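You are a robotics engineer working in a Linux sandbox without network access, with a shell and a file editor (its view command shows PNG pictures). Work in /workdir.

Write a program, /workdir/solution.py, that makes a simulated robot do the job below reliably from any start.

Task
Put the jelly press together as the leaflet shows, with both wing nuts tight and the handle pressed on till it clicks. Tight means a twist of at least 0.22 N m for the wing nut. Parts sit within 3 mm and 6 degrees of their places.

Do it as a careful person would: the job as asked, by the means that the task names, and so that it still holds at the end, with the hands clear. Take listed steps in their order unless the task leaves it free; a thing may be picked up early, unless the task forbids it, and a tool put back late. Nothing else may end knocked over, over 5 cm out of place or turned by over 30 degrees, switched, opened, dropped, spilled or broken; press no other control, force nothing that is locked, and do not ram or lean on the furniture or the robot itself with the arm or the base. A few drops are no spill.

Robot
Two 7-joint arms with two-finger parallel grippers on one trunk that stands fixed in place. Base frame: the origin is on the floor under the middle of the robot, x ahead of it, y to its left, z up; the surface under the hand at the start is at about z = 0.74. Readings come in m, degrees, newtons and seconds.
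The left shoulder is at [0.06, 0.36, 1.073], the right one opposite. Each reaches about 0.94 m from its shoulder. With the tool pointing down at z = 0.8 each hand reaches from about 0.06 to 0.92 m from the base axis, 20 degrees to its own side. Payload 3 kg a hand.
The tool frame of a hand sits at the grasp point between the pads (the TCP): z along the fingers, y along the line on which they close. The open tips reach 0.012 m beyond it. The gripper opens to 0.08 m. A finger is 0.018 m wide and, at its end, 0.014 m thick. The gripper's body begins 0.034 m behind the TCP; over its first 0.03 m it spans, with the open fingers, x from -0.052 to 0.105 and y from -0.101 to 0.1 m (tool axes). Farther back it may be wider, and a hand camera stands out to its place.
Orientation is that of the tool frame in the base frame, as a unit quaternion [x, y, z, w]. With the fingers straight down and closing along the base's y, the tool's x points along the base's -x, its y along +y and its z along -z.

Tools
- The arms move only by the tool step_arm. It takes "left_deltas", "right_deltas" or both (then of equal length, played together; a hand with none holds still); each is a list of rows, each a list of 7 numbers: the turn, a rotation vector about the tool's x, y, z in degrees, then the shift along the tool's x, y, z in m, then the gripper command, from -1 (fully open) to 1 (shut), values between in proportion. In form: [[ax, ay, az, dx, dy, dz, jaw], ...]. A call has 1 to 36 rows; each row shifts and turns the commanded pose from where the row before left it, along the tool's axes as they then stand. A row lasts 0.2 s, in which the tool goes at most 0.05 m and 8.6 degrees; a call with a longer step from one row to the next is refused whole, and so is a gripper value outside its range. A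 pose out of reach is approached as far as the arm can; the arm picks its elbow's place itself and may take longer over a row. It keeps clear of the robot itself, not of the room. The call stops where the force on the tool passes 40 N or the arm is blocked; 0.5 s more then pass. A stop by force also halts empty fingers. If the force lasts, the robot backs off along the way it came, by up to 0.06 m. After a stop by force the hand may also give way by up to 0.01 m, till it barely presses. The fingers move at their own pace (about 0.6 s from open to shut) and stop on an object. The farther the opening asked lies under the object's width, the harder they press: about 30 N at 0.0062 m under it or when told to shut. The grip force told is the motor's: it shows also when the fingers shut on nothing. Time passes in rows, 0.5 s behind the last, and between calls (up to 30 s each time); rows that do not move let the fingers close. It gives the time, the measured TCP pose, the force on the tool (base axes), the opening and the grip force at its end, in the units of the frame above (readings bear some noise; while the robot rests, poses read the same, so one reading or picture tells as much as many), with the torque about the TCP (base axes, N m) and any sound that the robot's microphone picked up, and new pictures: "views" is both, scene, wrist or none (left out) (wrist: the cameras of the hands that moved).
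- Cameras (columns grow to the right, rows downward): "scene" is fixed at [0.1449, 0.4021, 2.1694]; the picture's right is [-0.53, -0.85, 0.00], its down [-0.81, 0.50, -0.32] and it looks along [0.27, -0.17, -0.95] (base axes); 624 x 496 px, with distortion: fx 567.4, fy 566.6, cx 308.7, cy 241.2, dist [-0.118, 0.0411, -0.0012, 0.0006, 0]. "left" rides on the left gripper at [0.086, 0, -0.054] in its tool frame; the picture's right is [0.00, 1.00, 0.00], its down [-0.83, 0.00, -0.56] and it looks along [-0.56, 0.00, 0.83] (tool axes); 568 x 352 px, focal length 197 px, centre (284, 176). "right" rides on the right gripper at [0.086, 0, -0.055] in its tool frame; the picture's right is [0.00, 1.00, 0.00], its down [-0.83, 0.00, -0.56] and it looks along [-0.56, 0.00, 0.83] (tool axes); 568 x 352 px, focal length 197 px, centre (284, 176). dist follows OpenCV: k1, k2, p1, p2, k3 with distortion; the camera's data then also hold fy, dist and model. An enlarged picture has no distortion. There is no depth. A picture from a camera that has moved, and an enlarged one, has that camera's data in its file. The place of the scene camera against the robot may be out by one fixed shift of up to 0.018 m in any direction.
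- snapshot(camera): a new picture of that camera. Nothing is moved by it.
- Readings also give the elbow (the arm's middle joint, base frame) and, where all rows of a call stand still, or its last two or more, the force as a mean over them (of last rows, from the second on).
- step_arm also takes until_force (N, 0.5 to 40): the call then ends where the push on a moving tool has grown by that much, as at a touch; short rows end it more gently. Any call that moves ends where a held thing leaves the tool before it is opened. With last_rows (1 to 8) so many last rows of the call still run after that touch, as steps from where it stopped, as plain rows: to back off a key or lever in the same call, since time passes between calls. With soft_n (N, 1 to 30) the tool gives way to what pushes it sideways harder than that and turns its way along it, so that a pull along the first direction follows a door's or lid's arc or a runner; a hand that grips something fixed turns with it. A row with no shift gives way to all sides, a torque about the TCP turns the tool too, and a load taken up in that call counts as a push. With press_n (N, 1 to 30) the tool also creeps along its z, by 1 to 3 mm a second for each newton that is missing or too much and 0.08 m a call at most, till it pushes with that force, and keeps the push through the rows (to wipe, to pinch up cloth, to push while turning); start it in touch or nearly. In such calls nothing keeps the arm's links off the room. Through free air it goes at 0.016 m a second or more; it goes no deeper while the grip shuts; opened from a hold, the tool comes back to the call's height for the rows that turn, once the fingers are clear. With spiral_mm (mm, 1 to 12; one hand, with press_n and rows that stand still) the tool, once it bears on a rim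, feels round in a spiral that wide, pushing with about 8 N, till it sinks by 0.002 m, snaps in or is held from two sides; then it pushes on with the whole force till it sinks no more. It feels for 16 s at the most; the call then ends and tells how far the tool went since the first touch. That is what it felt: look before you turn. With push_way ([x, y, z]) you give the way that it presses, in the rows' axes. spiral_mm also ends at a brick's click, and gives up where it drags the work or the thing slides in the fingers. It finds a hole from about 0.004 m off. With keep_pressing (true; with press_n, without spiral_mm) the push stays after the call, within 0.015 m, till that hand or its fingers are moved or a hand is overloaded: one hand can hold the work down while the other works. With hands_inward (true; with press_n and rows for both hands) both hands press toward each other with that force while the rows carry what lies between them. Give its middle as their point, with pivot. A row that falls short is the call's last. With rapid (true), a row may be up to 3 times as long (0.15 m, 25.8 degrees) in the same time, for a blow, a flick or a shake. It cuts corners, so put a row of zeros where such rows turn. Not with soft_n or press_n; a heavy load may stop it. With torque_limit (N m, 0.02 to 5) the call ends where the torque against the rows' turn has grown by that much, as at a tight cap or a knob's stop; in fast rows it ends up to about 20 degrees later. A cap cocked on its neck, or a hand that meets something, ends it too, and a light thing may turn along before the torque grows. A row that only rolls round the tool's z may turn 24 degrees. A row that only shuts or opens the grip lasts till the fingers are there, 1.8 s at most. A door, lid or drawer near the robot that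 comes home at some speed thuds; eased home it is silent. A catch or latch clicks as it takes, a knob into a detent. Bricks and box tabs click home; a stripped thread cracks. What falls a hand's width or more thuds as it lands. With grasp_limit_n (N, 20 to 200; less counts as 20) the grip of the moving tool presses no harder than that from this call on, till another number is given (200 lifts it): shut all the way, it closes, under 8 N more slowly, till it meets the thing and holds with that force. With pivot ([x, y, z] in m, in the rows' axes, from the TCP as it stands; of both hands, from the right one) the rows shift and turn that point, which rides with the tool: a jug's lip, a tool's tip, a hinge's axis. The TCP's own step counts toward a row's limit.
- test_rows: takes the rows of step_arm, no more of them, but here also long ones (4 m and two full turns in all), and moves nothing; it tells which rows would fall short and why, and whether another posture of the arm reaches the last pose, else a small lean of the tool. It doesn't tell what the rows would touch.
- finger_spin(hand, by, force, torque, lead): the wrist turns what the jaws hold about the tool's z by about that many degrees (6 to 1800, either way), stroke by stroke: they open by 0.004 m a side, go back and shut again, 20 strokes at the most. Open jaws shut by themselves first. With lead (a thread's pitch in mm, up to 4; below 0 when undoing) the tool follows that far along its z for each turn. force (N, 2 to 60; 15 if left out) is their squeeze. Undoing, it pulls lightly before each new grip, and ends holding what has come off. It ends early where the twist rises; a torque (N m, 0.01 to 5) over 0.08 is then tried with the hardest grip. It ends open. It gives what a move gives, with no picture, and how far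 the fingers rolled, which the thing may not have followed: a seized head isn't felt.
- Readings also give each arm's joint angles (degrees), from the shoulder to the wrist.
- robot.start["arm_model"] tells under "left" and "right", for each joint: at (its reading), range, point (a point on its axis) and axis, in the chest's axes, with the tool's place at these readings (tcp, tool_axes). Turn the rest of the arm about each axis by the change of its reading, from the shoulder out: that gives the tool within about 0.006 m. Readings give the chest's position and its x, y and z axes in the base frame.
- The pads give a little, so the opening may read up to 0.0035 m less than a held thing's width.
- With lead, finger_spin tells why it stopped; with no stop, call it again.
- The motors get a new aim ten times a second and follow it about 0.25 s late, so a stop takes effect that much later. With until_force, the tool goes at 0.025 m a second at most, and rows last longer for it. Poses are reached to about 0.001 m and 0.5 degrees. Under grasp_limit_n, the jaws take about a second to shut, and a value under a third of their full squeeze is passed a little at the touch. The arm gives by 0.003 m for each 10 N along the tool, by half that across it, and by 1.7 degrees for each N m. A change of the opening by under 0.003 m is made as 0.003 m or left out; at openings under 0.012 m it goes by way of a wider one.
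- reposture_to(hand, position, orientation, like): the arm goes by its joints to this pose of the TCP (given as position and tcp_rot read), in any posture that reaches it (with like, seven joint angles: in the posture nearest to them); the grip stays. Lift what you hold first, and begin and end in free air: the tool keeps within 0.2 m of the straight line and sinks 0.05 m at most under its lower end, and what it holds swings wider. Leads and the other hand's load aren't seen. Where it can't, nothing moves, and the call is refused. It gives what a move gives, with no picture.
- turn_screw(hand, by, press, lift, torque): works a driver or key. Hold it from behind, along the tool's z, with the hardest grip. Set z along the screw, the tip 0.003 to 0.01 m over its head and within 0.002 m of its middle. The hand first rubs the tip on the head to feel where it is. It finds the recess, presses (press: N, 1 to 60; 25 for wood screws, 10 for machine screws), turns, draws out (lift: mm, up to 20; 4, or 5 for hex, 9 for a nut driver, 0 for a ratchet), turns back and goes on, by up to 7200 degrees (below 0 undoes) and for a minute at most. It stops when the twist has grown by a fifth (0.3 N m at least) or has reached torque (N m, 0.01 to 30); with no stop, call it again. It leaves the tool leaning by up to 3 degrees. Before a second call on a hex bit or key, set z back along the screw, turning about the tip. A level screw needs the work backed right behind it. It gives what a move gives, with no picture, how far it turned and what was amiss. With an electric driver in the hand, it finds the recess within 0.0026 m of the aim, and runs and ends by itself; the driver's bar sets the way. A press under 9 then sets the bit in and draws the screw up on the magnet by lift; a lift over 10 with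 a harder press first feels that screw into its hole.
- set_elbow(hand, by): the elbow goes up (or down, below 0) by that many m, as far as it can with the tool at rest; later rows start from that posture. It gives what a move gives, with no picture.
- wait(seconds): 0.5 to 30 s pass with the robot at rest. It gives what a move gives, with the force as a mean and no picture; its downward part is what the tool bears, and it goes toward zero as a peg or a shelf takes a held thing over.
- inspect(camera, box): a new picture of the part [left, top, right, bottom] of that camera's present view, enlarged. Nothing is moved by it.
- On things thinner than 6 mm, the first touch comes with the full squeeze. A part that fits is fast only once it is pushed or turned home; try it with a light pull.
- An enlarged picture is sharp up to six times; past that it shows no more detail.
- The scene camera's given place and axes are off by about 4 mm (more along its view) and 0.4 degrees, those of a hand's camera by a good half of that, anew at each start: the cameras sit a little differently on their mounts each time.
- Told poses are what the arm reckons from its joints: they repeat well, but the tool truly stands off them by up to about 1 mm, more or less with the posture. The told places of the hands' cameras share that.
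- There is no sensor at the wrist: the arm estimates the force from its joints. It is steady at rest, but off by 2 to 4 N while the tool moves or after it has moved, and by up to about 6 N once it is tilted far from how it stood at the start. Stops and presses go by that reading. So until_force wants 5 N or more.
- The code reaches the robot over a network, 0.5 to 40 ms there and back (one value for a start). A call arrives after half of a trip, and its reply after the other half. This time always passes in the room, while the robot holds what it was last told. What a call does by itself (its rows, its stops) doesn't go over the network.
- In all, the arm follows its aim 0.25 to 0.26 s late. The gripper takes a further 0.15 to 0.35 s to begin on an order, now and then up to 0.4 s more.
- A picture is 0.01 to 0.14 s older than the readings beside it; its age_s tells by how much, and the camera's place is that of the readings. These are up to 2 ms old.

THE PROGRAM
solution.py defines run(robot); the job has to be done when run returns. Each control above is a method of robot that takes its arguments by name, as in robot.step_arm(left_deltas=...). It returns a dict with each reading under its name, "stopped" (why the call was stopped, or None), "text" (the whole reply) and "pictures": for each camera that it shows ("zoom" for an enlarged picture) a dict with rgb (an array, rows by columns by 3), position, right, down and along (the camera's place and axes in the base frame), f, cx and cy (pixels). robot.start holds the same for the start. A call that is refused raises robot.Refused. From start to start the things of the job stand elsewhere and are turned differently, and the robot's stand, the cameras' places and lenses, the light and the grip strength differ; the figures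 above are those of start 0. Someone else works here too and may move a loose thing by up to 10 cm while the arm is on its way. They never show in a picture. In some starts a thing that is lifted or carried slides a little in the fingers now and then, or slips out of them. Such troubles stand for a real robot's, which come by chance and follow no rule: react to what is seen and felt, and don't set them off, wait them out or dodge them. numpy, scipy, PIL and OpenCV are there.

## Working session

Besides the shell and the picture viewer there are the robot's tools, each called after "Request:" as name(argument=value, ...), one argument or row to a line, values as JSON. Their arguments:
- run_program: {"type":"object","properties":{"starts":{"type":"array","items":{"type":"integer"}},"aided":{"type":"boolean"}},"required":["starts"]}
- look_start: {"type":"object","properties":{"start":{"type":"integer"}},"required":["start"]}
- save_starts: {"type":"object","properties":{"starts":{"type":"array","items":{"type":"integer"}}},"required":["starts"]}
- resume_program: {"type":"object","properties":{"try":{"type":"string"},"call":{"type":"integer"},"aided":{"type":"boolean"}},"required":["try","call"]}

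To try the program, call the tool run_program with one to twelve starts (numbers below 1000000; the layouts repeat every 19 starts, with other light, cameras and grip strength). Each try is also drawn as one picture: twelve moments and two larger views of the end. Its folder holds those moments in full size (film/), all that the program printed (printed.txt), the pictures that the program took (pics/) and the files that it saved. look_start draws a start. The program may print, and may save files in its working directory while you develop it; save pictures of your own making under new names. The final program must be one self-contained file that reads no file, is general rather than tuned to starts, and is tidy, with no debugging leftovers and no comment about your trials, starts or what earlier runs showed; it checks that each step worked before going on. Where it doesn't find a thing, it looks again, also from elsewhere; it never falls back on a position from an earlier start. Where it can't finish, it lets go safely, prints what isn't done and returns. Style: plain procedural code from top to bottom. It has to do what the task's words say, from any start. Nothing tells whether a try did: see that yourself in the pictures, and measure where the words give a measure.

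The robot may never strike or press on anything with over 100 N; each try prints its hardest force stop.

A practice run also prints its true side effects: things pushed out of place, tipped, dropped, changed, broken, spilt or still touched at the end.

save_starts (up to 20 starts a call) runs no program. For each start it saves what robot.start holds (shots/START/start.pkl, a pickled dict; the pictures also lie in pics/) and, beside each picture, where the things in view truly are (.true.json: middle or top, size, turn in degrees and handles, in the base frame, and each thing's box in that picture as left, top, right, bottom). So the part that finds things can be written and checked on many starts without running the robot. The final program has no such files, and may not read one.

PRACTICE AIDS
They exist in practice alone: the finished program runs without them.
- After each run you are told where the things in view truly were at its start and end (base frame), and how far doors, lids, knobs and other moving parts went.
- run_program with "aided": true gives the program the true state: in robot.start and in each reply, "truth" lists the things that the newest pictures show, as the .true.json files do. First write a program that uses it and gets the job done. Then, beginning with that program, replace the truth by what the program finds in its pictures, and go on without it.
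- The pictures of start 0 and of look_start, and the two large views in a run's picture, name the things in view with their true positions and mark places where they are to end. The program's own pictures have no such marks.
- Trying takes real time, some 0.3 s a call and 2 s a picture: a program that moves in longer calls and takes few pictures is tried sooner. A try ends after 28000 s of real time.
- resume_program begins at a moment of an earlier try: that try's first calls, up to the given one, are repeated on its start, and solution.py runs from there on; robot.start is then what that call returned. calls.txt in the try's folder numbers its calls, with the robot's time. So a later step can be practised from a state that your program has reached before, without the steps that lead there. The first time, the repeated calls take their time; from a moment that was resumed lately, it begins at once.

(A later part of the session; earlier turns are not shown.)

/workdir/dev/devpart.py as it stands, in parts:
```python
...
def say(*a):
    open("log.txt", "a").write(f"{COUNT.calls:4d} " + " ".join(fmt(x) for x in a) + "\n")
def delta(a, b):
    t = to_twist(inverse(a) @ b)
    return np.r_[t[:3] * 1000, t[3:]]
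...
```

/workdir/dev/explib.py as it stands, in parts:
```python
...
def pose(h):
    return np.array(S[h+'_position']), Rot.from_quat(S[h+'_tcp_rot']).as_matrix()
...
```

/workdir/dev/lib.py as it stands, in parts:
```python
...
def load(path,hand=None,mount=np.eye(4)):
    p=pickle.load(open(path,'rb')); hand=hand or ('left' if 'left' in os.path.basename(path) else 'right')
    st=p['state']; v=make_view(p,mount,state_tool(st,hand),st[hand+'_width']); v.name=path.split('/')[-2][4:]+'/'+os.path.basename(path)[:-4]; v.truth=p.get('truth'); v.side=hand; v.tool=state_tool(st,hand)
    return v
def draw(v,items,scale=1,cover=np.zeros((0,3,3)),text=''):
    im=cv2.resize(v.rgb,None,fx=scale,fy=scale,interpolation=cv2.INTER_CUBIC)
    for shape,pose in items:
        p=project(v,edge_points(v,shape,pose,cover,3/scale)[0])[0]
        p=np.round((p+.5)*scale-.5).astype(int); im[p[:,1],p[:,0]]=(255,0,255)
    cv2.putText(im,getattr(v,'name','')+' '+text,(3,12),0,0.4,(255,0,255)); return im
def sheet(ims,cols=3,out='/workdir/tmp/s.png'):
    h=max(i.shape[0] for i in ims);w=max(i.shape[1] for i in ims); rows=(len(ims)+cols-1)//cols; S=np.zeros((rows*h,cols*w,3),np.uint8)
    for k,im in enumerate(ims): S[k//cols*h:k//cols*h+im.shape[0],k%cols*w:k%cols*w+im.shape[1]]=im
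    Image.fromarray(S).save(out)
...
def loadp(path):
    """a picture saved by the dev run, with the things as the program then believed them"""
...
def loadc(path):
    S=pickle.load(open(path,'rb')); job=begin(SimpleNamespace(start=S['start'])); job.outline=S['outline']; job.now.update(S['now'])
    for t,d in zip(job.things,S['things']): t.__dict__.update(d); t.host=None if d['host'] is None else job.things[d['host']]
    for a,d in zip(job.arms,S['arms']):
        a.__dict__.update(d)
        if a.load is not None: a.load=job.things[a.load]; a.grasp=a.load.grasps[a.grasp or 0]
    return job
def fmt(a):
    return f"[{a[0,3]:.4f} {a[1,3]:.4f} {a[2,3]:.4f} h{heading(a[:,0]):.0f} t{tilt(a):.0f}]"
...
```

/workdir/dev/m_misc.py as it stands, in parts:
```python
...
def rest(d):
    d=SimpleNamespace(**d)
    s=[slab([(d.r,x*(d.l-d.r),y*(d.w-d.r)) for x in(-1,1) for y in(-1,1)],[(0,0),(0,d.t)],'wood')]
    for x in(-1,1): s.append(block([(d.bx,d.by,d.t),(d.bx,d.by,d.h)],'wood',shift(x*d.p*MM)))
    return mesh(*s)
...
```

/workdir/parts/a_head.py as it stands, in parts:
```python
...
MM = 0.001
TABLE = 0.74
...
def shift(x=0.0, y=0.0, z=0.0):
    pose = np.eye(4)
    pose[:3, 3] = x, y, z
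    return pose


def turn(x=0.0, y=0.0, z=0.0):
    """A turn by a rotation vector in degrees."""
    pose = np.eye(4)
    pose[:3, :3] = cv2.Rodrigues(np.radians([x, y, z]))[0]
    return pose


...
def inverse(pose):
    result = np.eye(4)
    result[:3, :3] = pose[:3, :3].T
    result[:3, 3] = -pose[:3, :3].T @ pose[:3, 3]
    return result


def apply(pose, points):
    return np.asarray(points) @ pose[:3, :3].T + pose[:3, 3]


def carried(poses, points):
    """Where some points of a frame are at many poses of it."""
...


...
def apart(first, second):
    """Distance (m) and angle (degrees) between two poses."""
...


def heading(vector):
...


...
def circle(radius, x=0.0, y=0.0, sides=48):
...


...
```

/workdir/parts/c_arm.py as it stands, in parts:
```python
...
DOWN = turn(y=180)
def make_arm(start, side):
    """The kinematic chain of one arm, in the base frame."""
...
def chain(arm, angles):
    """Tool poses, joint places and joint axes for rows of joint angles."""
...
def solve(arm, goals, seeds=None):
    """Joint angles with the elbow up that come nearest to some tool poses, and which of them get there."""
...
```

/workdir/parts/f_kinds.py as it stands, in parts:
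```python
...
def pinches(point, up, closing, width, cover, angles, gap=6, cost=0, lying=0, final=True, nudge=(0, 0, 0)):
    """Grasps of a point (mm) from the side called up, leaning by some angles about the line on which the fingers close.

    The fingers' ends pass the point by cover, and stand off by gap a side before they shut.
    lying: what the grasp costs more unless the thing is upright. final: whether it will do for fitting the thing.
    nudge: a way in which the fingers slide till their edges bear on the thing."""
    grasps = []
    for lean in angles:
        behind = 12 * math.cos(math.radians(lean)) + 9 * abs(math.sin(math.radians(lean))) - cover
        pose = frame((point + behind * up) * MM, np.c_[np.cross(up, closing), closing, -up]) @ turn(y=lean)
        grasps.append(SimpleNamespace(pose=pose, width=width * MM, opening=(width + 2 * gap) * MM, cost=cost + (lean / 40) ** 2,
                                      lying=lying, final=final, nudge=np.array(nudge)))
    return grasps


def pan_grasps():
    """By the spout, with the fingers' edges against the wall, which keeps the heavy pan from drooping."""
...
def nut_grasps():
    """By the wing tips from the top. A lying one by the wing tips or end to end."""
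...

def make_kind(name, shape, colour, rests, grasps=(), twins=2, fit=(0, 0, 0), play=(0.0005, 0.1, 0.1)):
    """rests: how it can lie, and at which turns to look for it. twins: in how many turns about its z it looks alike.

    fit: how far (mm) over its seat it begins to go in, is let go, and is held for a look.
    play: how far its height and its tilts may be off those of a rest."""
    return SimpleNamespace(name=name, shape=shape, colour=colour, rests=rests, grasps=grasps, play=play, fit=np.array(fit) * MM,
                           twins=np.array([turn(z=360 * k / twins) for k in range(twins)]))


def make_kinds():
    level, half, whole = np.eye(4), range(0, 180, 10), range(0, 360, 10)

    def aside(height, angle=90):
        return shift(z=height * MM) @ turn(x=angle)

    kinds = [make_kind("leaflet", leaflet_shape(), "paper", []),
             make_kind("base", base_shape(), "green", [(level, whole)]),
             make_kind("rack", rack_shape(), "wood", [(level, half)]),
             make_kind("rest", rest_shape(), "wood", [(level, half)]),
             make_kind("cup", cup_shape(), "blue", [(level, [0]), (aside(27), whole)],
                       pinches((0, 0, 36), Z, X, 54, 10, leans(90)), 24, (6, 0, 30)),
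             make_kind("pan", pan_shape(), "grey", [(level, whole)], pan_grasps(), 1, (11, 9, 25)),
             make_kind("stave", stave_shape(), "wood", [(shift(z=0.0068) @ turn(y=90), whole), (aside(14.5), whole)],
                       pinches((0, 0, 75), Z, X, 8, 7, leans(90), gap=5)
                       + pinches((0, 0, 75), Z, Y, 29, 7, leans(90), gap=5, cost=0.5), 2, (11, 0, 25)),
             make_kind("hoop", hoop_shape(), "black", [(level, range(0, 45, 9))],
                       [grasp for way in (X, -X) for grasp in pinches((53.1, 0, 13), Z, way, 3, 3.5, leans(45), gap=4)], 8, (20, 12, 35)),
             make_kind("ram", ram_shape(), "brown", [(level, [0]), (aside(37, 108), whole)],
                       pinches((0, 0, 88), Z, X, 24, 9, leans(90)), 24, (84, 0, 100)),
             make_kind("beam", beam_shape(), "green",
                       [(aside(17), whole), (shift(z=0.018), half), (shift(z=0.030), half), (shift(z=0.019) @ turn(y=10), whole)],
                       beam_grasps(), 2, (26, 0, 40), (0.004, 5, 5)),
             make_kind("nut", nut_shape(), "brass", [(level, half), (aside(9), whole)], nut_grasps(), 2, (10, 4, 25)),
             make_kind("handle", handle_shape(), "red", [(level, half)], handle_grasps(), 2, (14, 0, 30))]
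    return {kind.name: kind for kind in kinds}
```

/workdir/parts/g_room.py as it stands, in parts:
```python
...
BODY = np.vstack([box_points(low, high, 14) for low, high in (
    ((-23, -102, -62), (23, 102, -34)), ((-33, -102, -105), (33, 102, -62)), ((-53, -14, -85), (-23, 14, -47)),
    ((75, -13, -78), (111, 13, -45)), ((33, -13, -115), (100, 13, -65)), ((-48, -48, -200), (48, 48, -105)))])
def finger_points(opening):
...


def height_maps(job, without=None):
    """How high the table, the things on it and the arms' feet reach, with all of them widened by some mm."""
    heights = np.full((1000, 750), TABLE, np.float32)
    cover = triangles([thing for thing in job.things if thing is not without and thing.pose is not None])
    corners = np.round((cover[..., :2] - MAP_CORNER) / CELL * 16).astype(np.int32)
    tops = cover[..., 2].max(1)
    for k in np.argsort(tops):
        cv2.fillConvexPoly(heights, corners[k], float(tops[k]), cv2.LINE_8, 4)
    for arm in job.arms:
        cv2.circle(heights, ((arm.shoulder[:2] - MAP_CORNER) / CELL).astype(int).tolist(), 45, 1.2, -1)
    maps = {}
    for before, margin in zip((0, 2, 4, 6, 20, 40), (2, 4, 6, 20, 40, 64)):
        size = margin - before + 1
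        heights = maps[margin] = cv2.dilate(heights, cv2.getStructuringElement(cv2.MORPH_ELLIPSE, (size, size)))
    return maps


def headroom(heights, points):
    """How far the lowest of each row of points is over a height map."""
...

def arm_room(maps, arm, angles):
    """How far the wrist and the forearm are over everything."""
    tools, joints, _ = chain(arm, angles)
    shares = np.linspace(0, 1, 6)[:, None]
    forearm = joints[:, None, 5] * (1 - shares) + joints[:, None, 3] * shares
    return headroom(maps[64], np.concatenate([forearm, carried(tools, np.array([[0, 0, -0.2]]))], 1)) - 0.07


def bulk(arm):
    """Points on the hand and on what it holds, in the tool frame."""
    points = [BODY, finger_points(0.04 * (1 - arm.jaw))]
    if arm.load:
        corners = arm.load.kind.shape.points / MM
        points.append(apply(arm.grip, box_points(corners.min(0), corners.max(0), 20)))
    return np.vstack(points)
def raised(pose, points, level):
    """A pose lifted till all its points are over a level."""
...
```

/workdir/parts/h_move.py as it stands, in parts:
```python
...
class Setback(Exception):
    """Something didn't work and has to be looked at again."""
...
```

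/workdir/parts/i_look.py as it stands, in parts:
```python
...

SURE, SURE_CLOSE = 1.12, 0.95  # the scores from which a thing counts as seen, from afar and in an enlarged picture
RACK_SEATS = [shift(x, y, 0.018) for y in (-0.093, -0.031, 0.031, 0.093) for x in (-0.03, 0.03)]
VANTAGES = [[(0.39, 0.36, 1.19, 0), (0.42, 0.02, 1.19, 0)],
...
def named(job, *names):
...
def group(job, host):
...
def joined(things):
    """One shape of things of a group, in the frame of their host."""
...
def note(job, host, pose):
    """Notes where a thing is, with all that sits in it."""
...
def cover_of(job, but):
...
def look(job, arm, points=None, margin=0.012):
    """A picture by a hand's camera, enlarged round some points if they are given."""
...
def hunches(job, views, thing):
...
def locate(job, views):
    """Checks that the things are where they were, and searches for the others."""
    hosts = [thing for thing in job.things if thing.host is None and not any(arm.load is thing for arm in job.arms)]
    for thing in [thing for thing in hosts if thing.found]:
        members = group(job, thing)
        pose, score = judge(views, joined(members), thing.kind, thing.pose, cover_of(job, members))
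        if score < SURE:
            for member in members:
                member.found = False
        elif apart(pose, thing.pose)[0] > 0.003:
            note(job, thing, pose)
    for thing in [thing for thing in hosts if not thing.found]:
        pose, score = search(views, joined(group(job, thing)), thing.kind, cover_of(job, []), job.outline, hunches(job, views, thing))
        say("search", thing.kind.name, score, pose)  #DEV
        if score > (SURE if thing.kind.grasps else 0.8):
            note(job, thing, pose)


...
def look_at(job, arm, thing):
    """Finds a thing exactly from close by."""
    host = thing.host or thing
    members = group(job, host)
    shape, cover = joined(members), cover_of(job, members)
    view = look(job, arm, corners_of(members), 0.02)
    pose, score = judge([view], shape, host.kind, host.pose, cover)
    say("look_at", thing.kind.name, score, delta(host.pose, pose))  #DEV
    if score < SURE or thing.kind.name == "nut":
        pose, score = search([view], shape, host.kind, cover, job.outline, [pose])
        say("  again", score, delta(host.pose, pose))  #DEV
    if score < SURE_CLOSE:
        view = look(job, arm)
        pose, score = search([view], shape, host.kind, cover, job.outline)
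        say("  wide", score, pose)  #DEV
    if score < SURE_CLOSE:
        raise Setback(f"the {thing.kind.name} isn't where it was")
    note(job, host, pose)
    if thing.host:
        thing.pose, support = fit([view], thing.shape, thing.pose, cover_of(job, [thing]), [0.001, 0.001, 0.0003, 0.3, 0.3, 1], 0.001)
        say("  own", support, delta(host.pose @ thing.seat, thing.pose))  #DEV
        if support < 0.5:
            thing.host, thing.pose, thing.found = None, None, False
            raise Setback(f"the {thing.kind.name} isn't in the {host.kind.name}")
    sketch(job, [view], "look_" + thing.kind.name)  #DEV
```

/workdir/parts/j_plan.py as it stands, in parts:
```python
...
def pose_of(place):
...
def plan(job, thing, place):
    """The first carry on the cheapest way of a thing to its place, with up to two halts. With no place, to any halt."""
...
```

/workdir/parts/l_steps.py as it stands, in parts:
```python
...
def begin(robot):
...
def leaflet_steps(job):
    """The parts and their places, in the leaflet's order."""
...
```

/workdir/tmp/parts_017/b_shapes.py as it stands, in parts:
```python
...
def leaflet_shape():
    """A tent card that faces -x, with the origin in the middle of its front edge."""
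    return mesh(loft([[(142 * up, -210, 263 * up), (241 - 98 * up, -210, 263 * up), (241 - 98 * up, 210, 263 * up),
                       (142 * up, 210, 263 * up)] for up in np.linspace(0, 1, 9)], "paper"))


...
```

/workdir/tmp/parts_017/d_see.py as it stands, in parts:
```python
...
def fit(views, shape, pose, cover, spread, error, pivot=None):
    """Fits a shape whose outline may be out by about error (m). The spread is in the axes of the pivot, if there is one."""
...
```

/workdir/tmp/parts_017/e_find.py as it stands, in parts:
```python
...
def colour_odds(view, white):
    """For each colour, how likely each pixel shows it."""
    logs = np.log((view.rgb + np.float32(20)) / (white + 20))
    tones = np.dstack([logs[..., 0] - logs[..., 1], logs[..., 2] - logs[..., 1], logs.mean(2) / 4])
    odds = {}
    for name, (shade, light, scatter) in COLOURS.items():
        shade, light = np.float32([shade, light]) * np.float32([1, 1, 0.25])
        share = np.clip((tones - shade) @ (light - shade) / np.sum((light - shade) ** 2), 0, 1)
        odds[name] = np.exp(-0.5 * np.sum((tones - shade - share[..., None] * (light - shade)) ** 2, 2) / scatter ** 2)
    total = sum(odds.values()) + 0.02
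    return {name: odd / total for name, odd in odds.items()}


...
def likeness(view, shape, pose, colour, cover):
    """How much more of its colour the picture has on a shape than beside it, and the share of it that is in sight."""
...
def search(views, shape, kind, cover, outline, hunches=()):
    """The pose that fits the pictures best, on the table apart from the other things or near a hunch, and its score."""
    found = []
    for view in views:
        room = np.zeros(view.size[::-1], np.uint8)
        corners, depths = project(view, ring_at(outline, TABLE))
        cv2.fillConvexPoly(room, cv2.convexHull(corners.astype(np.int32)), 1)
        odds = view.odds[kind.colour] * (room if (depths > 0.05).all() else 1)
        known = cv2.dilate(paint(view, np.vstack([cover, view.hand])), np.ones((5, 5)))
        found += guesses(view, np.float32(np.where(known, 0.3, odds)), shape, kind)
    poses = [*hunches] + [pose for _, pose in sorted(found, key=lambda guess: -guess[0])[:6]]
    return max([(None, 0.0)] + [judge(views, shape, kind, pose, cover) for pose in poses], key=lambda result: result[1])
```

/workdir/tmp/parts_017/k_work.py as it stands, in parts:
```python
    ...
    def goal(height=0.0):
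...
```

```bash
cd /workdir/dev; cat >> lib.py <<'E'
def at_call(r,c):
    return loadc([x for x in sorted(glob.glob(f'/workdir/runs/{r}/c0*.pkl')) if int(x[-8:-4])<=c][-1])
def layout(s):
    job=begin(SimpleNamespace(start=pickle.load(open(f'/workdir/shots/{s}/start.pkl','rb'))))
    job.outline,P=pickle.load(open(f'/workdir/tmp/lay{s}.pkl','rb'))
    for t,(p,f) in zip(job.things,P): t.pose,t.found=p,f
    return job
def build_up(job,n):
    for name,place in leaflet_steps(job)[:n]:
        t=[t for t in named(job,name) if t.host is not place.host][0]; t.host,t.seat=place.host,place.seat; t.pose=pose_of(place)
E
cat > t12.py <<'E'
from lib import *
def dense(job,t,point,width):
    maps=height_maps(job,t); out=[]
    print(t.kind.name,fmt(t.pose))
    for yaw in range(-180,180,15):
        row=[]
        for lean in (0,10,20,30,40,-10,-20,-30,-40):
          for rl in (0,):
            g=pinches(np.array(point)/MM,Z,apply(turn(z=yaw),Y),width,7,[lean])[0]; T=g.pose[None]
            f=headroom(maps[2],carried(T,finger_points(g.opening)))[0]; b=headroom(maps[4],carried(T,BODY))[0]
            H=T.copy(); H[0,2,3]=.92
            for arm in job.arms:
                q,ok=solve(arm,T); ok2=solve(arm,H,q)[1][0]; ar=arm_room(maps,arm,q)[0]
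                if ok[0] and f>0.001 and b>-0.01: row.append(f"{arm.side[0]}{lean}(b{b*1e3:.0f} a{ar*1e3:.0f}{'' if ok2 else ' nolift'})")
        if row: print('  cam',f"{heading(T[0,:,0]):.0f}",*row)
job=at_call('028_start3',479); t=named(job,'nut')[1]; dense(job,t,apply(t.pose,[0,0,.012]),42)
job=layout(17); build_up(job,13); t=max(named(job,'nut'),key=lambda t:t.pose[0,3]); dense(job,t,[*t.pose[:2,3],.749],42)
job=layout(6); build_up(job,15); t=named(job,'handle')[0]; dense(job,t,apply(t.pose,[0,0,.018]),28); dense(job,t,min(apply(t.pose,[[.044,0,.02],[-.044,0,.02]]),key=lambda p:p[1]),20)
job=at_call('028_start7',358); c=plan(job,named(job,'nut')[0],leaflet_steps(job)[13][1]); print(c.cost,c.arm.side,fmt(c.start))
arm=c.arm; goal=shift(z=.07)@c.start; print(solve(arm,goal[None])); pts=bulk(arm)
for level in np.arange(0.86, 1.11, 0.03): print(round(level,2),*[x.round(0) for x in solve(arm,raised(goal,pts,level)[None],[solve(arm,goal[None])[0][0]])])
print(job.now['left_joint angles'],arm.limits.T)
E
python t12.py
```

```text
nut [0.8020 -0.0649 0.7490 h-100 t90]
  cam 0 r0(b-8 a-73) r10(b11 a-88)
  cam 15 r0(b-8 a-73)
  cam -165 r0(b-4 a-73)
  cam -60 r0(b9 a-73) r10(b-6 a-74)
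  cam -45 r0(b13 a-73) r10(b14 a-78)
  cam -30 r0(b24 a-73) r10(b27 a-82)
  cam -15 r0(b-8 a-73) r10(b11 a-85)
nut [0.7021 -0.0666 0.7400 h113 t0]
  cam 0 l10(b11 a-125) r10(b11 a-87)
  cam 15 l0(b-9 a-80) r0(b-9 a-63) l10(b7 a-122) r10(b7 a-89)
  cam 135 r10(b-9 a-23)
  cam 150 r20(b6 a34)
  cam 165 r20(b9 a18)
  cam 180 r10(b-9 a-21) r20(b22 a4)
  cam -165 l0(b48 a-80) r0(b48 a-63) r10(b45 a-21) r20(b29 a-16) l-10(b7 a-122) r-10(b7 a-89)
  cam -150 r20(b-4 a-16)
  cam -60 r10(b14 a-73)
  cam -45 l0(b13 a-80) r0(b13 a-63) l10(b18 a-128) r10(b18 a-76)
  cam -30 l0(b-9 a-80) r0(b-9 a-63) l10(b11 a-129) r10(b11 a-80) l20(b3 a-152) r20(b3 a-86)
  cam -15 l0(b-9 a-80) r0(b-9 a-63) l10(b11 a-128) r10(b11 a-84) l20(b3 a-148) r20(b3 a-95)
handle [0.7432 0.0268 0.7399 h86 t0]
  cam 0 l10(b-2 a-117) r10(b-2 a-89)
  cam -165 l10(b1 a-68)
  cam -45 l10(b-2 a-118) r10(b-2 a-79)
  cam -30 l0(b0 a-102) r0(b0 a-75) l10(b-2 a-119) r10(b-2 a-82)
  cam -15 l10(b-2 a-119) r10(b-2 a-86)
handle [0.7432 0.0268 0.7399 h86 t0]
  cam 0 l10(b18 a-115) r10(b18 a-88)
  cam 75 r30(b1 a101) r40(b5 a81)
  cam 90 l0(b-9 a-73) r0(b-9 a-51 nolift) l10(b-10 a-75) r10(b-10 a146)
  cam 150 r10(b0 a86)
  cam 165 r10(b3 a86)
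  cam 180 l0(b59 a-73) r0(b59 a-51) r10(b56 a-41)
  cam -165 l0(b-5 a-73) r0(b-5 a-51)
  cam -105 r-30(b1 a101) r-40(b-9 a81)
  cam -90 r0(b-9 a-51) r-10(b-10 a146)
  cam -60 r0(b-9 a-51) r10(b-6 a-73)
  cam -45 l0(b19 a-73) r0(b19 a-51) l10(b27 a-117) r10(b27 a-77) l20(b23 a-138) r20(b23 a-82)
  cam -30 l0(b52 a-73) r0(b52 a-51) l10(b56 a-117) r10(b56 a-81) r-10(b21 a86)
  cam -15 l10(b20 a-117) r10(b20 a-85)
18.02687392049718 left [0.4184 0.4663 0.7569 h-22 t140]
(array([[-20.53360453,   4.5341301 ,   0.77439214, 158.68470837,
        119.47566976,  29.19510712,  22.96135701]]), array([ True]))
0.86 [[-18.  -6.   0. 162. 109.  26.  37.]] [1.]
0.89 [[-17. -13.   0. 165. 100.  24.  47.]] [1.]
0.92 [[-17. -20.   0. 166.  90.  24.  59.]] [0.]
0.95 [[-18. -27.   1. 166.  78.  25.  71.]] [0.]
0.98 [[-21. -33.   2. 166.  68.  28.  81.]] [0.]
1.01 [[-23. -38.   3. 166.  60.  32.  90.]] [0.]
1.04 [[-24. -42.   2. 166.  53.  36.  97.]] [0.]
1.07 [[-24. -46.   1. 166.  47.  39. 103.]] [1.]
1.1 [[-26. -48.   1. 163.  44.  44. 107.]] [1.]
[-42.8, -33.6, -0.8, 139.5, -0.4, 73.9, 1.5] [[-156.  -91. -156.   40. -156.    8. -206.]
 [ 156.   91.  156.  166.  156.  171.  116.]]
```

```bash
cd /workdir/dev; cat > t13.py <<'E'
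from lib import *
ims=[]
for s in (0,3,7):
    st=pickle.load(open(f'/workdir/shots/{s}/start.pkl','rb')); p=st['pictures']['scene']
    if s==0: print({k:(v if k!='rgb' else v.shape) for k,v in p.items()}); print(st['arm_model']['right'])
    R=np.array([p['right'],p['down'],p['along']]); K=np.array([[p['f'],0,p['cx']-.5],[0,p.get('fy',p['f']),p['cy']-.5],[0,0,1]])
    sc=2; im=cv2.resize(p['rgb'],None,fx=sc,fy=sc,interpolation=cv2.INTER_CUBIC)
    for side in('left','right'):
        arm=make_arm(st,side); T,P,A=chain(arm,np.array([st[side+'_joint angles']])); T,P,A=T[0],P[0],A[0]
        W=P[5]; f=A[4]*np.sign(A[4]@(W-P[3])); sd=A[5]*np.sign(A[5][1])
        if s==0: print(side,apply(inverse(T),P).round(3))
        S=[(W+.085*sd,.048),(W+.04*sd,.048),(W,.048),(W-.06*f+.09*sd,.035),(W-.12*f+.08*sd,.035),(W-.18*f+.045*sd,.048),(W-.23*f,.055),(W-.3*f,.055),(P[3]+.05*sd,.06),(P[3]-.05*sd,.06),(apply(T,[0,0,-.245]),.048),(apply(T,[0,0,-.15]),.045)]
        for c,r in S:
            q=R@(c-p['position']); u=cv2.projectPoints(q[None],np.zeros(3),np.zeros(3),K,np.array(p['dist']))[0][0,0]
            cv2.circle(im,tuple((u*sc).astype(int).tolist()),int(r/q[2]*p['f']*sc),(255,0,255))
    ims.append(im[150:900,300:1248])
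sheet(ims[:2],2)
E
python t13.py
```

```text
{'position': array([0.1449, 0.4021, 2.1694]), 'right': array([-0.5253, -0.8509,  0.    ]), 'down': array([-0.8063,  0.4978, -0.3197]), 'along': array([ 0.272 , -0.1679, -0.9475]), 'f': 567.4, 'cx': 308.7, 'cy': 241.2, 'fy': 566.6, 'dist': array([-0.118 ,  0.0411, -0.0012,  0.0006,  0.    ]), 'model': 'radial', 'age_s': 0.043, 'rgb': (496, 624, 3)}
{'at': [8.12, 10.97, 4.84, 102.48, -1.05, 66.65, 13.28], 'range': [[-164.0, 164.0], [-99.0, 99.0], [-164.0, 164.0], [6.0, 174.0], [-164.0, 164.0], [-33.0, 179.0], [-209.0, 119.0]], 'point': [[0.06, -0.36, 0.0], [0.06, -0.36, 0.0], [0.1195, -0.3515, 0.3102], [0.1984, -0.3332, 0.2946], [0.5736, -0.2462, 0.2178], [0.5736, -0.2462, 0.2178], [0.6592, -0.2261, 0.1107]], 'axis': [[0.0, 0.0, 1.0], [-0.1413, 0.99, 0.0], [0.1883, 0.0269, 0.9817], [-0.2227, 0.9747, 0.016], [0.8932, 0.2107, -0.3972], [-0.2299, 0.9732, -0.0007], [-0.0008, -0.001, -1.0]], 'slides': [False, False, False, False, False, False, False], 'tcp': [0.6591, -0.2262, 0.0107], 'tool_axes': [[-1.0, -0.0001, 0.0008], [-0.0001, 1.0, -0.001], [-0.0008, -0.001, -1.0]]}
left [[ 0.57   0.113 -0.055]
 [ 0.57   0.113 -0.055]
 [ 0.522  0.109 -0.367]
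 [ 0.442  0.092 -0.355]
 [ 0.086  0.018 -0.207]
 [ 0.086  0.018 -0.207]
 [-0.     0.    -0.1  ]]
right [[ 0.599 -0.134  0.012]
 [ 0.599 -0.134  0.012]
 [ 0.54  -0.126 -0.299]
 [ 0.461 -0.107 -0.283]
 [ 0.086 -0.02  -0.207]
 [ 0.086 -0.02  -0.207]
 [-0.    -0.    -0.1  ]]
```

View /workdir/tmp/s.png

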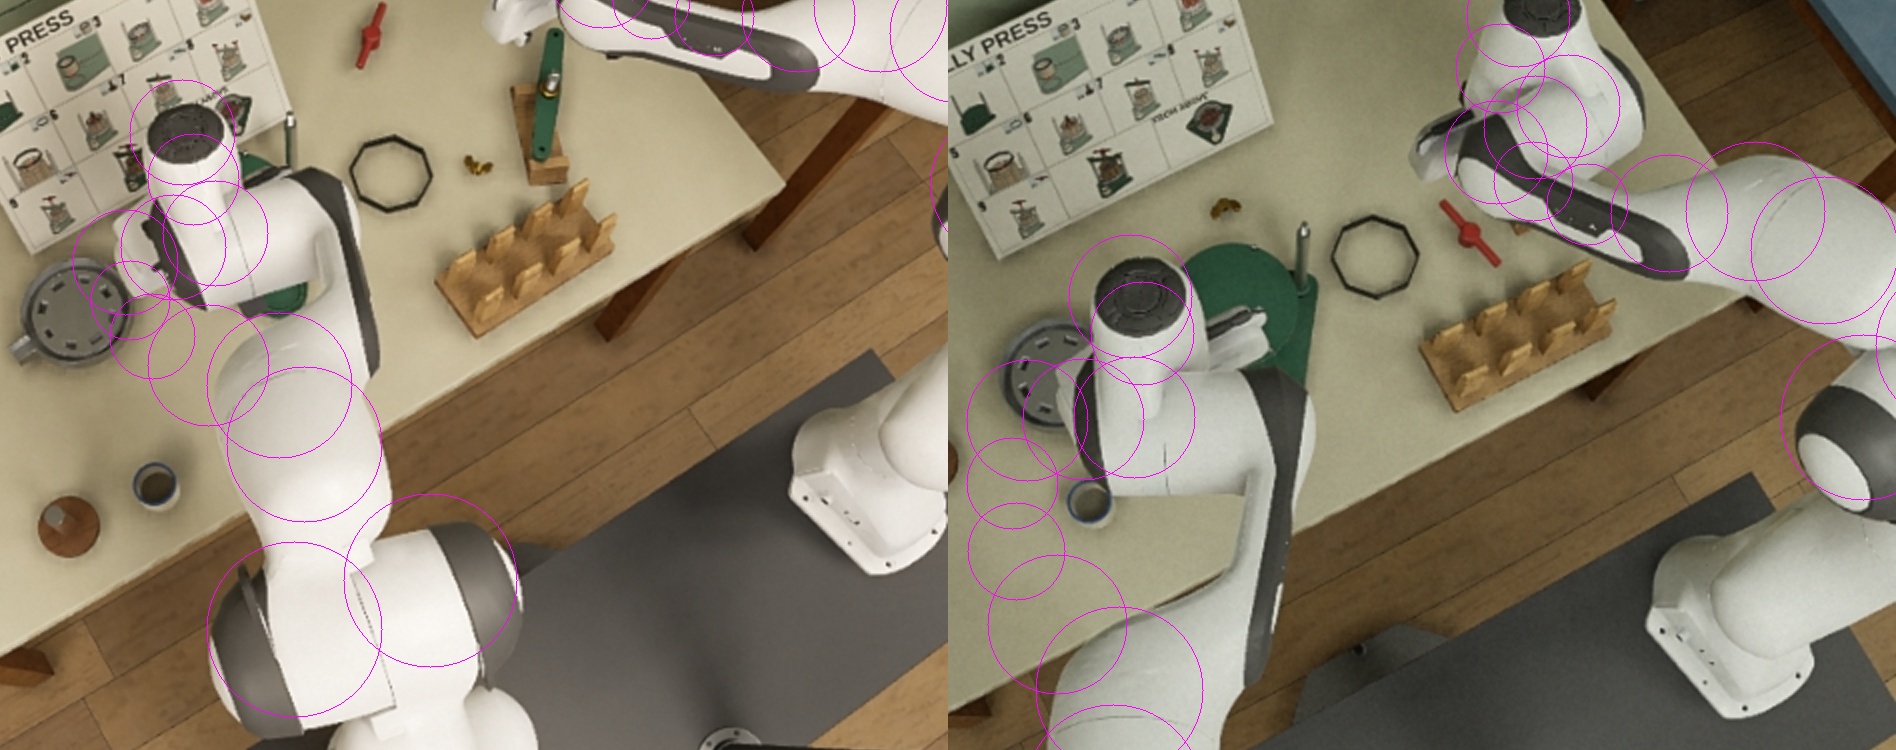

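```bash
cd /workdir; cat > dev/sub.py <<'E'
def sub(f,a,b,n=1):
    s=open('/workdir/parts/'+f).read(); assert s.count(a)>=1,(f,a); open('/workdir/parts/'+f,'w').write(s.replace(a,b) if n==0 else s.replace(a,b,n))
def func(f,name,new):
    """replaces a top-level function"""
    import re
    s=open('/workdir/parts/'+f).read(); i=s.index('\ndef '+name+'(')+1; m=re.search(r'\n\n\n(?=\S)',s[i:]); j=i+m.start()+1 if m else len(s)
    open('/workdir/parts/'+f,'w').write(s[:i]+new.strip('\n')+'\n'+s[j:] if new else s[:i]+s[j+2:])
E
cp -r parts tmp/parts_028; cd dev; python - <<'E'
from sub import *
func('g_room.py','arm_room','''
def arm_room(maps, arm, angles):
    """How far the wrist and the forearm are over everything. The forearm bulges toward the other arm."""
    tools, joints, axes = chain(arm, angles)
    along, inward = axes[:, 4], axes[:, 5] * -arm.sign * np.sign(arm.axes[5, 1])
    along = along * np.sign(np.sum(along * (joints[:, 5] - joints[:, 3]), 1, keepdims=True))

    def balls(*places):
        return np.stack([joints[:, 5] - back * along + aside * inward for back, aside in places], 1)

    thick = np.concatenate([balls((0, 0), (0, 0.04), (0, 0.08), (0.18, 0.045), (0.23, 0), (0.28, 0), (0.33, 0)),
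                            carried(tools, np.array([[0, 0, -0.2], [0, 0, -0.25]]))], 1)
    return np.minimum(headroom(maps[60], thick) - 0.06, headroom(maps[40], balls((0.06, 0.09), (0.1, 0.085), (0.14, 0.075))) - 0.05)
''')
sub('g_room.py','(0, 2, 4, 6, 20, 40), (2, 4, 6, 20, 40, 64)','(0, 2, 4, 6, 20, 40), (2, 4, 6, 20, 40, 60)')
sub('b_shapes.py','np.linspace(0, 1, 9)','np.linspace(0, 1, 45)')
E
cat > t12.py <<'E'
from lib import *
def dense(job,t,points,half):
    maps=height_maps(job,t); print(t.kind.name,fmt(t.pose)); t0=time.time()
    G=[];T=[]
    for pi,point in enumerate(points):
     for yaw in range(-180,180,10):
      for lean in range(-60,61,10):
       for rl in (0,-10,10):
        R=turn(z=yaw)@turn(x=rl)@DOWN@turn(y=lean)
        for off in (0,-1,1):
            op=0.08 if off else 2*half+0.012
            P=shift(*point)@R@shift(y=off*(0.04-half-0.005)); P[2,3]+=TABLE+0.002-apply(P,finger_points(op))[:,2].min() if t.kind.name=='nut' else 0
            G.append((pi,yaw,lean,rl,off,op)); T.append(P)
    T=np.array(T); G=np.array(G); b=headroom(maps[4],carried(T,BODY)); ok=b>0.003; T,G,b=T[ok],G[ok],b[ok]
    f=np.array([headroom(maps[2],carried(P[None],finger_points(g[5])))[0] for P,g in zip(T,G)]); ok=f>0.001; T,G,b=T[ok],G[ok],b[ok]
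    for arm in job.arms:
        q,ok=solve(arm,T); ar=arm_room(maps,arm,q); ok&=ar>0
        print(' ',arm.side,ok.sum(),'of',len(T),'best room',ar[solve(arm,T)[1]].max(initial=-1).round(3))
        for k in np.nonzero(ok)[0][np.argsort(-np.minimum(b,ar)[ok])][:6]: print('    ',G[k],f'b{b[k]*1e3:.0f} a{ar[k]*1e3:.0f}',q[k].round(0))
job=at_call('028_start3',479); t=named(job,'nut')[1]; dense(job,t,[apply(t.pose,[0,0,.012])],.018)
job=layout(17); build_up(job,13); t=max(named(job,'nut'),key=lambda t:t.pose[0,3]); dense(job,t,[[*t.pose[:2,3],.749]],.018)
job=layout(6); build_up(job,15); t=named(job,'handle')[0]; dense(job,t,apply(t.pose,[[.05,0,.02],[-.05,0,.02]]),.012)
E
python t12.py
```

```text
nut [0.8020 -0.0649 0.7490 h-100 t90]
  left 0 of 357 best room -1.0
  right 17 of 357 best room 0.117
     [  0.   -60.    30.    10.    -1.     0.08] b24 a24 [15. 67.  2. 60. 36. 58. 52.]
     [  0.   -50.    30.    10.    -1.     0.08] b24 a31 [15. 73.  1. 48. 33. 68. 47.]
     [  0.   -80.    40.    10.    -1.     0.08] b20 a36 [15. 63.  3. 71. 54. 47. 54.]
     [  0.   -70.    40.    10.    -1.     0.08] b20 a117 [14. 66.  2. 63. 48. 57. 51.]
     [  0.   -60.    40.    10.    -1.     0.08] b20 a117 [13. 73.  1. 50. 43. 68. 49.]
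     [ 0.0e+00 -6.0e+01  3.0e+01  1.0e+01  0.0e+00  4.8e-02] b21 a16 [15. 73.  1. 49. 35. 61. 55.]
nut [0.7021 -0.0666 0.7400 h113 t0]
  left 2 of 380 best room 0.016
     [  0.    30.    30.   -10.     1.     0.08] b26 a16 [26. 72.  1. 49. 31. 72. 41.]
     [  0.    20.    20.   -10.     1.     0.08] b24 a3 [28. 68.  1. 54. 23. 65. 35.]
  right 102 of 380 best room 0.102
     [  0.   -10.    20.     0.    -1.     0.08] b41 a48 [21. 62.  0. 65. 10. 70. 26.]
     [ 0.    0.   20.    0.   -1.    0.08] b41 a43 [21. 64.  0. 61.  7. 73. 18.]
     [ 0.   10.   20.    0.   -1.    0.08] b41 a37 [22. 66.  0. 57.  4. 76. 10.]
     [  0.   -20.    20.    10.    -1.     0.08] b32 a59 [19. 56.  1. 78. 23. 58. 23.]
     [ 0.    0.   20.   10.   -1.    0.08] b32 a47 [19. 61.  0. 67. 16. 69. 10.]
     [ 0.    0.   20.   10.    1.    0.08] b32 a53 [22. 64.  1. 62. 17. 71. 12.]
handle [0.7432 0.0268 0.7399 h86 t0]
  left 0 of 271 best room -0.049
  right 20 of 271 best room 0.103
     [ 1.0e+00 -1.2e+02  4.0e+01  0.0e+00  1.0e+00  8.0e-02] b22 a38 [ -16.   76.   46.   85.  -45.   10. -206.]
     [ 1.0e+00 -1.1e+02  4.0e+01  0.0e+00  1.0e+00  8.0e-02] b22 a83 [18. 60.  7. 79. 61. 27. 78.]
     [ 1.e+00 -9.e+01  4.e+01  0.e+00 -1.e+00  8.e-02] b22 a83 [19. 56.  4. 83. 58. 41. 65.]
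     [  1.   -80.    30.     0.    -1.     0.08] b18 a14 [21. 57.  2. 79. 41. 45. 72.]
     [  1.   -80.    40.     0.    -1.     0.08] b13 a83 [18. 59.  3. 78. 52. 50. 62.]
     [ 1.0e+00 -1.0e+02  4.0e+01  0.0e+00  0.0e+00  3.6e-02] b11 a83 [19. 58.  5. 81. 60. 34. 71.]
```

```bash
cd /workdir/dev; python - <<'E'
from sub import *
sub('e_find.py','''    total = sum(odds.values()) + 0.02
''','''    total = sum(odds.values()) + 0.02
    odds["grey"] = odds["grey"] + odds["paper"]  # grey metal glares white
''')
func('e_find.py','judge','''
def judge(views, shape, kind, pose, cover):
    """Fits a thing that rests near a pose. Its score adds up how well its edges (support) and its colour match the pictures."""
    for error in (0.006, 0.002):
        pose, support = fit(views, shape, pose, cover, [0.02, 0.02, *kind.play, 10], error)
    scores, sights = np.array([likeness(view, shape, pose, kind.colour, cover) for view in views]).T
    return SimpleNamespace(pose=pose, support=support, score=support + scores @ sights / (sights.sum() + 0.05))


def best_match(views, shape, kind, poses, cover):
    """The best fit near some poses, or near the poses that look much like that one."""
    best = max((judge(views, shape, kind, pose, cover) for pose in poses), key=lambda match: match.score,
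               default=SimpleNamespace(pose=None, support=0.0, score=0.0))
    others = [judge(views, shape, kind, best.pose @ other, cover) for other in kind.lookalikes if poses]
    return max([best] + others, key=lambda match: match.score)
''')
sub('e_find.py','''    """The pose that fits the pictures best, on the table apart from the other things or near a hunch, and its score."""''','''    """The best fit to the pictures, on the table apart from the other things or near a hunch."""''')
sub('e_find.py','''    return max([(None, 0.0)] + [judge(views, shape, kind, pose, cover) for pose in poses], key=lambda result: result[1])''','''    return best_match(views, shape, kind, poses, cover)''')
sub('f_kinds.py','''twins=2, fit=(0, 0, 0), play=(0.0005, 0.1, 0.1)):''','''twins=2, fit=(0, 0, 0), play=(0.0005, 0.1, 0.1), lookalikes=()):''')
sub('f_kinds.py','''    play: how far its height and its tilts may be off those of a rest."""''','''    play: how far its height and its tilts may be off those of a rest. lookalikes: moves that change its look only a little."""''')
sub('f_kinds.py','''twins=np.array([turn(z=360 * k / twins) for k in range(twins)]))''','''twins=np.array([turn(z=360 * k / twins) for k in range(twins)]), lookalikes=lookalikes)''')
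sub('f_kinds.py','''pan_grasps(), 1, (11, 9, 25)),''','''pan_grasps(), 1, (11, 9, 25),
                       lookalikes=[turn(z=angle) for angle in range(45, 360, 45)]),''')
sub('f_kinds.py','''[(level, half), (aside(9), whole)], nut_grasps(), 2, (10, 4, 25)),''','''[(level, half), (aside(9), whole)], nut_grasps(), 2, (10, 4, 25),
                       (0.0005, 2, 2), [turn(z=-18), turn(z=18)]),''')
sub('f_kinds.py','''        grasps.append(SimpleNamespace(pose=pose, width=width * MM, opening=(width + 2 * gap) * MM, cost=cost + (lean / 40) ** 2,
                                      lying=lying, final=final, nudge=np.array(nudge)))''','''        grasps.append(SimpleNamespace(pose=pose, point=np.array(point) * MM, width=width * MM, opening=(width + 2 * gap) * MM,
                                      cost=cost + (lean / 40) ** 2, lying=lying, final=final, nudge=np.array(nudge)))''')
sub('i_look.py','''        pose, score = judge(views, joined(members), thing.kind, thing.pose, cover_of(job, members))
        if score < SURE:
            for member in members:
                member.found = False
        elif apart(pose, thing.pose)[0] > 0.003:
            note(job, thing, pose)
''','''        match = judge(views, joined(members), thing.kind, thing.pose, cover_of(job, members))
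        if match.score < SURE:
            for member in members:
                member.found = False
        elif apart(match.pose, thing.pose)[0] > 0.003:
            note(job, thing, match.pose)
''')
sub('i_look.py','''        pose, score = search(views, joined(group(job, thing)), thing.kind, cover_of(job, []), job.outline, hunches(job, views, thing))
        say("search", thing.kind.name, score, pose)  #DEV
        if score > (SURE if thing.kind.grasps else 0.8):
            note(job, thing, pose)
''','''        match = search(views, joined(group(job, thing)), thing.kind, cover_of(job, []), job.outline, hunches(job, views, thing))
        say("search", thing.kind.name, match.score, match.support, match.pose)  #DEV
        if match.score > (SURE if thing.kind.grasps else 0.8):
            note(job, thing, match.pose)
''')
sub('i_look.py','''    pose, score = judge([view], shape, host.kind, host.pose, cover)
    say("look_at", thing.kind.name, score, delta(host.pose, pose))  #DEV
    if score < SURE or thing.kind.name == "nut":
        pose, score = search([view], shape, host.kind, cover, job.outline, [pose])
        say("  again", score, delta(host.pose, pose))  #DEV
    if score < SURE_CLOSE:
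        view = look(job, arm)
        pose, score = search([view], shape, host.kind, cover, job.outline)
        say("  wide", score, pose)  #DEV
    if score < SURE_CLOSE:
        raise Setback(f"the {thing.kind.name} isn't where it was")
    note(job, host, pose)
''','''    match = best_match([view], shape, host.kind, [host.pose], cover)
    say("look_at", thing.kind.name, match.score, match.support, delta(host.pose, match.pose))  #DEV
    if match.support < SHARP:
        match = search([view], shape, host.kind, cover, job.outline, [match.pose])
        say("  again", match.score, match.support, delta(host.pose, match.pose))  #DEV
    if match.support < FAIR:
        view = look(job, arm)
        match = search([view], shape, host.kind, cover, job.outline)
        say("  wide", match.score, match.support, match.pose)  #DEV
        if match.score < SURE:
            raise Setback(f"the {thing.kind.name} isn't where it was")
    note(job, host, match.pose)
''')
sub('i_look.py','''SURE, SURE_CLOSE = 1.12, 0.95  # the scores from which a thing counts as seen, from afar and in an enlarged picture
''','''SURE = 1.12  # the score from which a thing counts as seen in a whole picture
FAIR, SHARP = 0.55, 0.8  # supports in an enlarged picture: the thing is there, and no other pose need be tried
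''')
E
cat > t14.py <<'E'
# replays the close looks of some runs
from lib import *
import re
ims=[]
for r in sys.argv[2:]:
  for d in sorted(glob.glob(f'/workdir/runs/{r}')):
    outline=pickle.load(open(sorted(glob.glob(d+'/c0*.pkl'))[0],'rb'))['outline']
    for l in open(d+'/log.txt'):
        w=l.split()
        if w[1]=='look_at' and re.match(sys.argv[1],w[2]):
            v,job=loadp(f'{d}/p{int(w[0]):04d}.pkl')
            thing=min([t for t in named(job,w[2]) if t.pose is not None],key=lambda t:np.linalg.norm(t.pose[:2,3]-v.tool[:2,3]))
            host=thing.host or thing; members=group(job,host); shape,cover=joined(members),cover_of(job,members); t0=time.time()
            m=best_match([v],shape,host.kind,[host.pose],cover); out=f"{d[-11:]} {w[0]} {w[2]} {m.score:.2f} {m.support:.2f} {fmt(m.pose)}"
            if m.support<SHARP: m=search([v],shape,host.kind,cover,outline,[m.pose]); out+=f" -> {m.score:.2f} {m.support:.2f} {fmt(m.pose)}"
            print(out,f"x{math.degrees(math.asin(m.pose[2,0])):.0f} {time.time()-t0:.1f}s")
            if m.support<0.7: ims.append(draw(v,[(shape,m.pose)],1,cover))
if ims: sheet(ims[:12])
E
python t14.py 'nut|pan|hoop|cup|ram|beam|handle' '028*' 027_start16
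```

```text
/028_start1 21 cup 1.72 0.94 [0.4815 0.0517 0.7384 h0 t0] x0 0.1s
/028_start1 44 cup 1.72 0.96 [0.4718 -0.0297 0.7388 h-4 t0] x0 0.1s
/028_start1 68 pan 1.50 0.86 [0.7127 0.2573 0.7412 h155 t0] x0 1.6s
/028_start1 91 pan 1.50 0.86 [0.7127 0.2576 0.7410 h155 t0] x0 1.6s
/028_start1 114 pan 1.55 0.84 [0.7124 0.2576 0.7411 h155 t0] x0 1.3s
/028_start1 137 pan 1.68 0.85 [0.7133 0.2592 0.7404 h155 t0] x-0 1.4s
/028_start1 165 pan 1.46 0.86 [0.7102 0.2573 0.7415 h156 t0] x0 2.1s
/028_start1 188 pan 1.49 0.86 [0.7103 0.2570 0.7411 h155 t0] x0 1.8s
/028_start1 211 pan 1.52 0.83 [0.7100 0.2570 0.7412 h155 t0] x0 1.4s
/028_start1 234 pan 1.64 0.82 [0.7109 0.2590 0.7402 h156 t0] x-0 1.5s
/028_start1 262 pan 1.45 0.84 [0.7081 0.2571 0.7412 h156 t0] x0 2.1s
/028_start1 285 pan 1.50 0.88 [0.7081 0.2567 0.7411 h156 t0] x0 1.6s
/028_start1 308 pan 1.65 0.82 [0.7085 0.2588 0.7397 h156 t0] x-0 1.4s
/028_start1 313 pan 1.47 0.78 [0.7087 0.2571 0.7409 h156 t0] -> 1.47 0.78 [0.7087 0.2571 0.7410 h156 t0] x-0 4.8s
/028_start3 23 cup 1.73 0.95 [0.5100 0.2664 0.7385 h1 t0] x-0 0.1s
/028_start3 48 pan 1.25 0.87 [0.6852 0.2336 0.7398 h-91 t0] x0 1.6s
/028_start3 250 hoop 1.07 0.91 [0.6394 -0.2052 0.7383 h42 t0] x-0 0.1s
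/028_start3 272 ram 1.30 0.91 [0.6586 0.4321 0.7405 h-1 t0] x0 0.1s
/028_start3 294 beam 1.60 0.92 [0.6335 -0.4883 0.7574 h-171 t0] x0 0.1s
/028_start3 317 nut 1.75 0.93 [0.6044 0.5128 0.7476 h-2 t90] x0 0.3s
/028_start3 342 nut 1.72 0.86 [0.6575 0.4634 0.7484 h-25 t89] x-16 0.3s
/028_start3 368 nut 1.78 0.93 [0.6547 0.4608 0.7478 h-25 t89] x-18 0.3s
/028_start3 373 nut 1.77 0.95 [0.6556 0.4602 0.7483 h-25 t89] x-19 0.3s
/028_start3 396 nut 1.78 0.95 [0.4970 0.1721 0.7391 h134 t1] x1 0.3s
/028_start3 401 nut 1.78 0.93 [0.4969 0.1718 0.7390 h133 t1] x0 0.3s
/028_start5 39 cup 1.74 0.95 [0.7619 0.2422 0.7388 h-1 t0] x0 0.1s
/028_start5 61 pan 1.42 0.78 [0.6990 0.4338 0.7401 h-88 t0] -> 1.42 0.78 [0.6990 0.4338 0.7401 h-88 t0] x0 4.2s
/028_start5 282 hoop 1.08 0.75 [0.6401 -0.1076 0.7383 h38 t0] -> 1.08 0.76 [0.6401 -0.1076 0.7383 h-7 t0] x-0 0.8s
/028_start5 303 ram 1.68 0.88 [0.4331 0.3538 0.7411 h-2 t0] x0 0.1s
/028_start5 324 beam 1.57 0.86 [0.5173 -0.3487 0.7581 h-177 t0] x-0 0.1s
/028_start5 345 nut 0.84 0.32 [0.7693 -0.0264 0.7400 h154 t2] -> 1.73 0.89 [0.7657 -0.0316 0.7475 h144 t91] x0 1.2s
/028_start7 25 cup 1.70 0.95 [0.4559 0.3270 0.7388 h2 t0] x0 0.1s
/028_start7 47 pan 1.41 0.83 [0.6752 0.4327 0.7396 h-67 t0] x0 1.7s
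/028_start7 268 hoop 1.18 0.82 [0.6203 -0.0741 0.7378 h11 t0] x0 0.1s
/028_start7 293 hoop 1.19 0.88 [0.6199 -0.0752 0.7387 h11 t0] x0 0.1s
/028_start7 313 ram 1.74 0.90 [0.6985 0.6007 0.7399 h1 t1] x0 0.1s
/028_start7 338 beam 0.80 0.46 [0.6536 -0.1802 0.7756 h-1 t143] -> 1.56 0.88 [0.6544 -0.1863 0.7563 h180 t0] x0 1.4s
/028_start7 342 beam 1.54 0.82 [0.6541 -0.1865 0.7570 h180 t0] x0 0.1s
/028_start7 392 nut 1.71 0.90 [0.6871 -0.3543 0.7473 h178 t90] x0 0.3s
/028_start7 411 nut 1.70 0.84 [0.6514 -0.0325 0.7467 h1 t89] x15 0.3s
/028_start7 416 nut 1.72 0.86 [0.6513 -0.0333 0.7476 h-1 t89] x16 0.3s
/028_start7 423 nut 1.71 0.92 [0.4323 0.4615 0.7471 h-113 t90] x2 0.3s
/028_start7 444 nut 1.75 0.89 [0.4918 0.3815 0.7471 h-30 t89] x-15 0.3s
/028_start7 451 nut 1.69 0.91 [0.4917 0.3815 0.7478 h-29 t90] x-18 0.3s
/028_start7 472 nut 1.31 0.62 [0.4866 0.3788 0.7483 h-25 t110] -> 1.70 0.95 [0.4852 0.3774 0.7518 h-17 t123] x-2 1.2s
/028_start7 480 nut 1.43 0.78 [0.4846 0.3780 0.7487 h-14 t112] -> 1.52 0.84 [0.4845 0.3780 0.7490 h-15 t116] x-6 1.1s
/028_start7 504 nut 0.89 0.38 [0.4878 0.3754 0.7476 h-25 t89] -> 0.97 0.45 [0.4800 0.3764 0.7492 h-3 t97] x-19 1.0s
/028_start7 527 nut 1.32 0.69 [0.4860 0.3790 0.7490 h-24 t112] -> 1.72 0.96 [0.4848 0.3777 0.7521 h-17 t123] x-2 1.2s
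027_start16 362 nut 1.75 0.89 [0.8316 0.4510 0.7496 h-98 t89] x0 0.3s
027_start16 385 nut 1.74 0.93 [0.6108 -0.1904 0.7386 h89 t1] x0 0.3s
027_start16 467 nut 1.74 0.88 [0.7115 -0.0844 0.7470 h-19 t89] x-0 0.3s
027_start16 488 nut 1.69 0.89 [0.6110 -0.1808 0.7384 h121 t1] x0 0.3s
027_start16 570 handle 1.81 0.92 [0.7752 -0.2906 0.7386 h58 t0] x-0 0.1s
```

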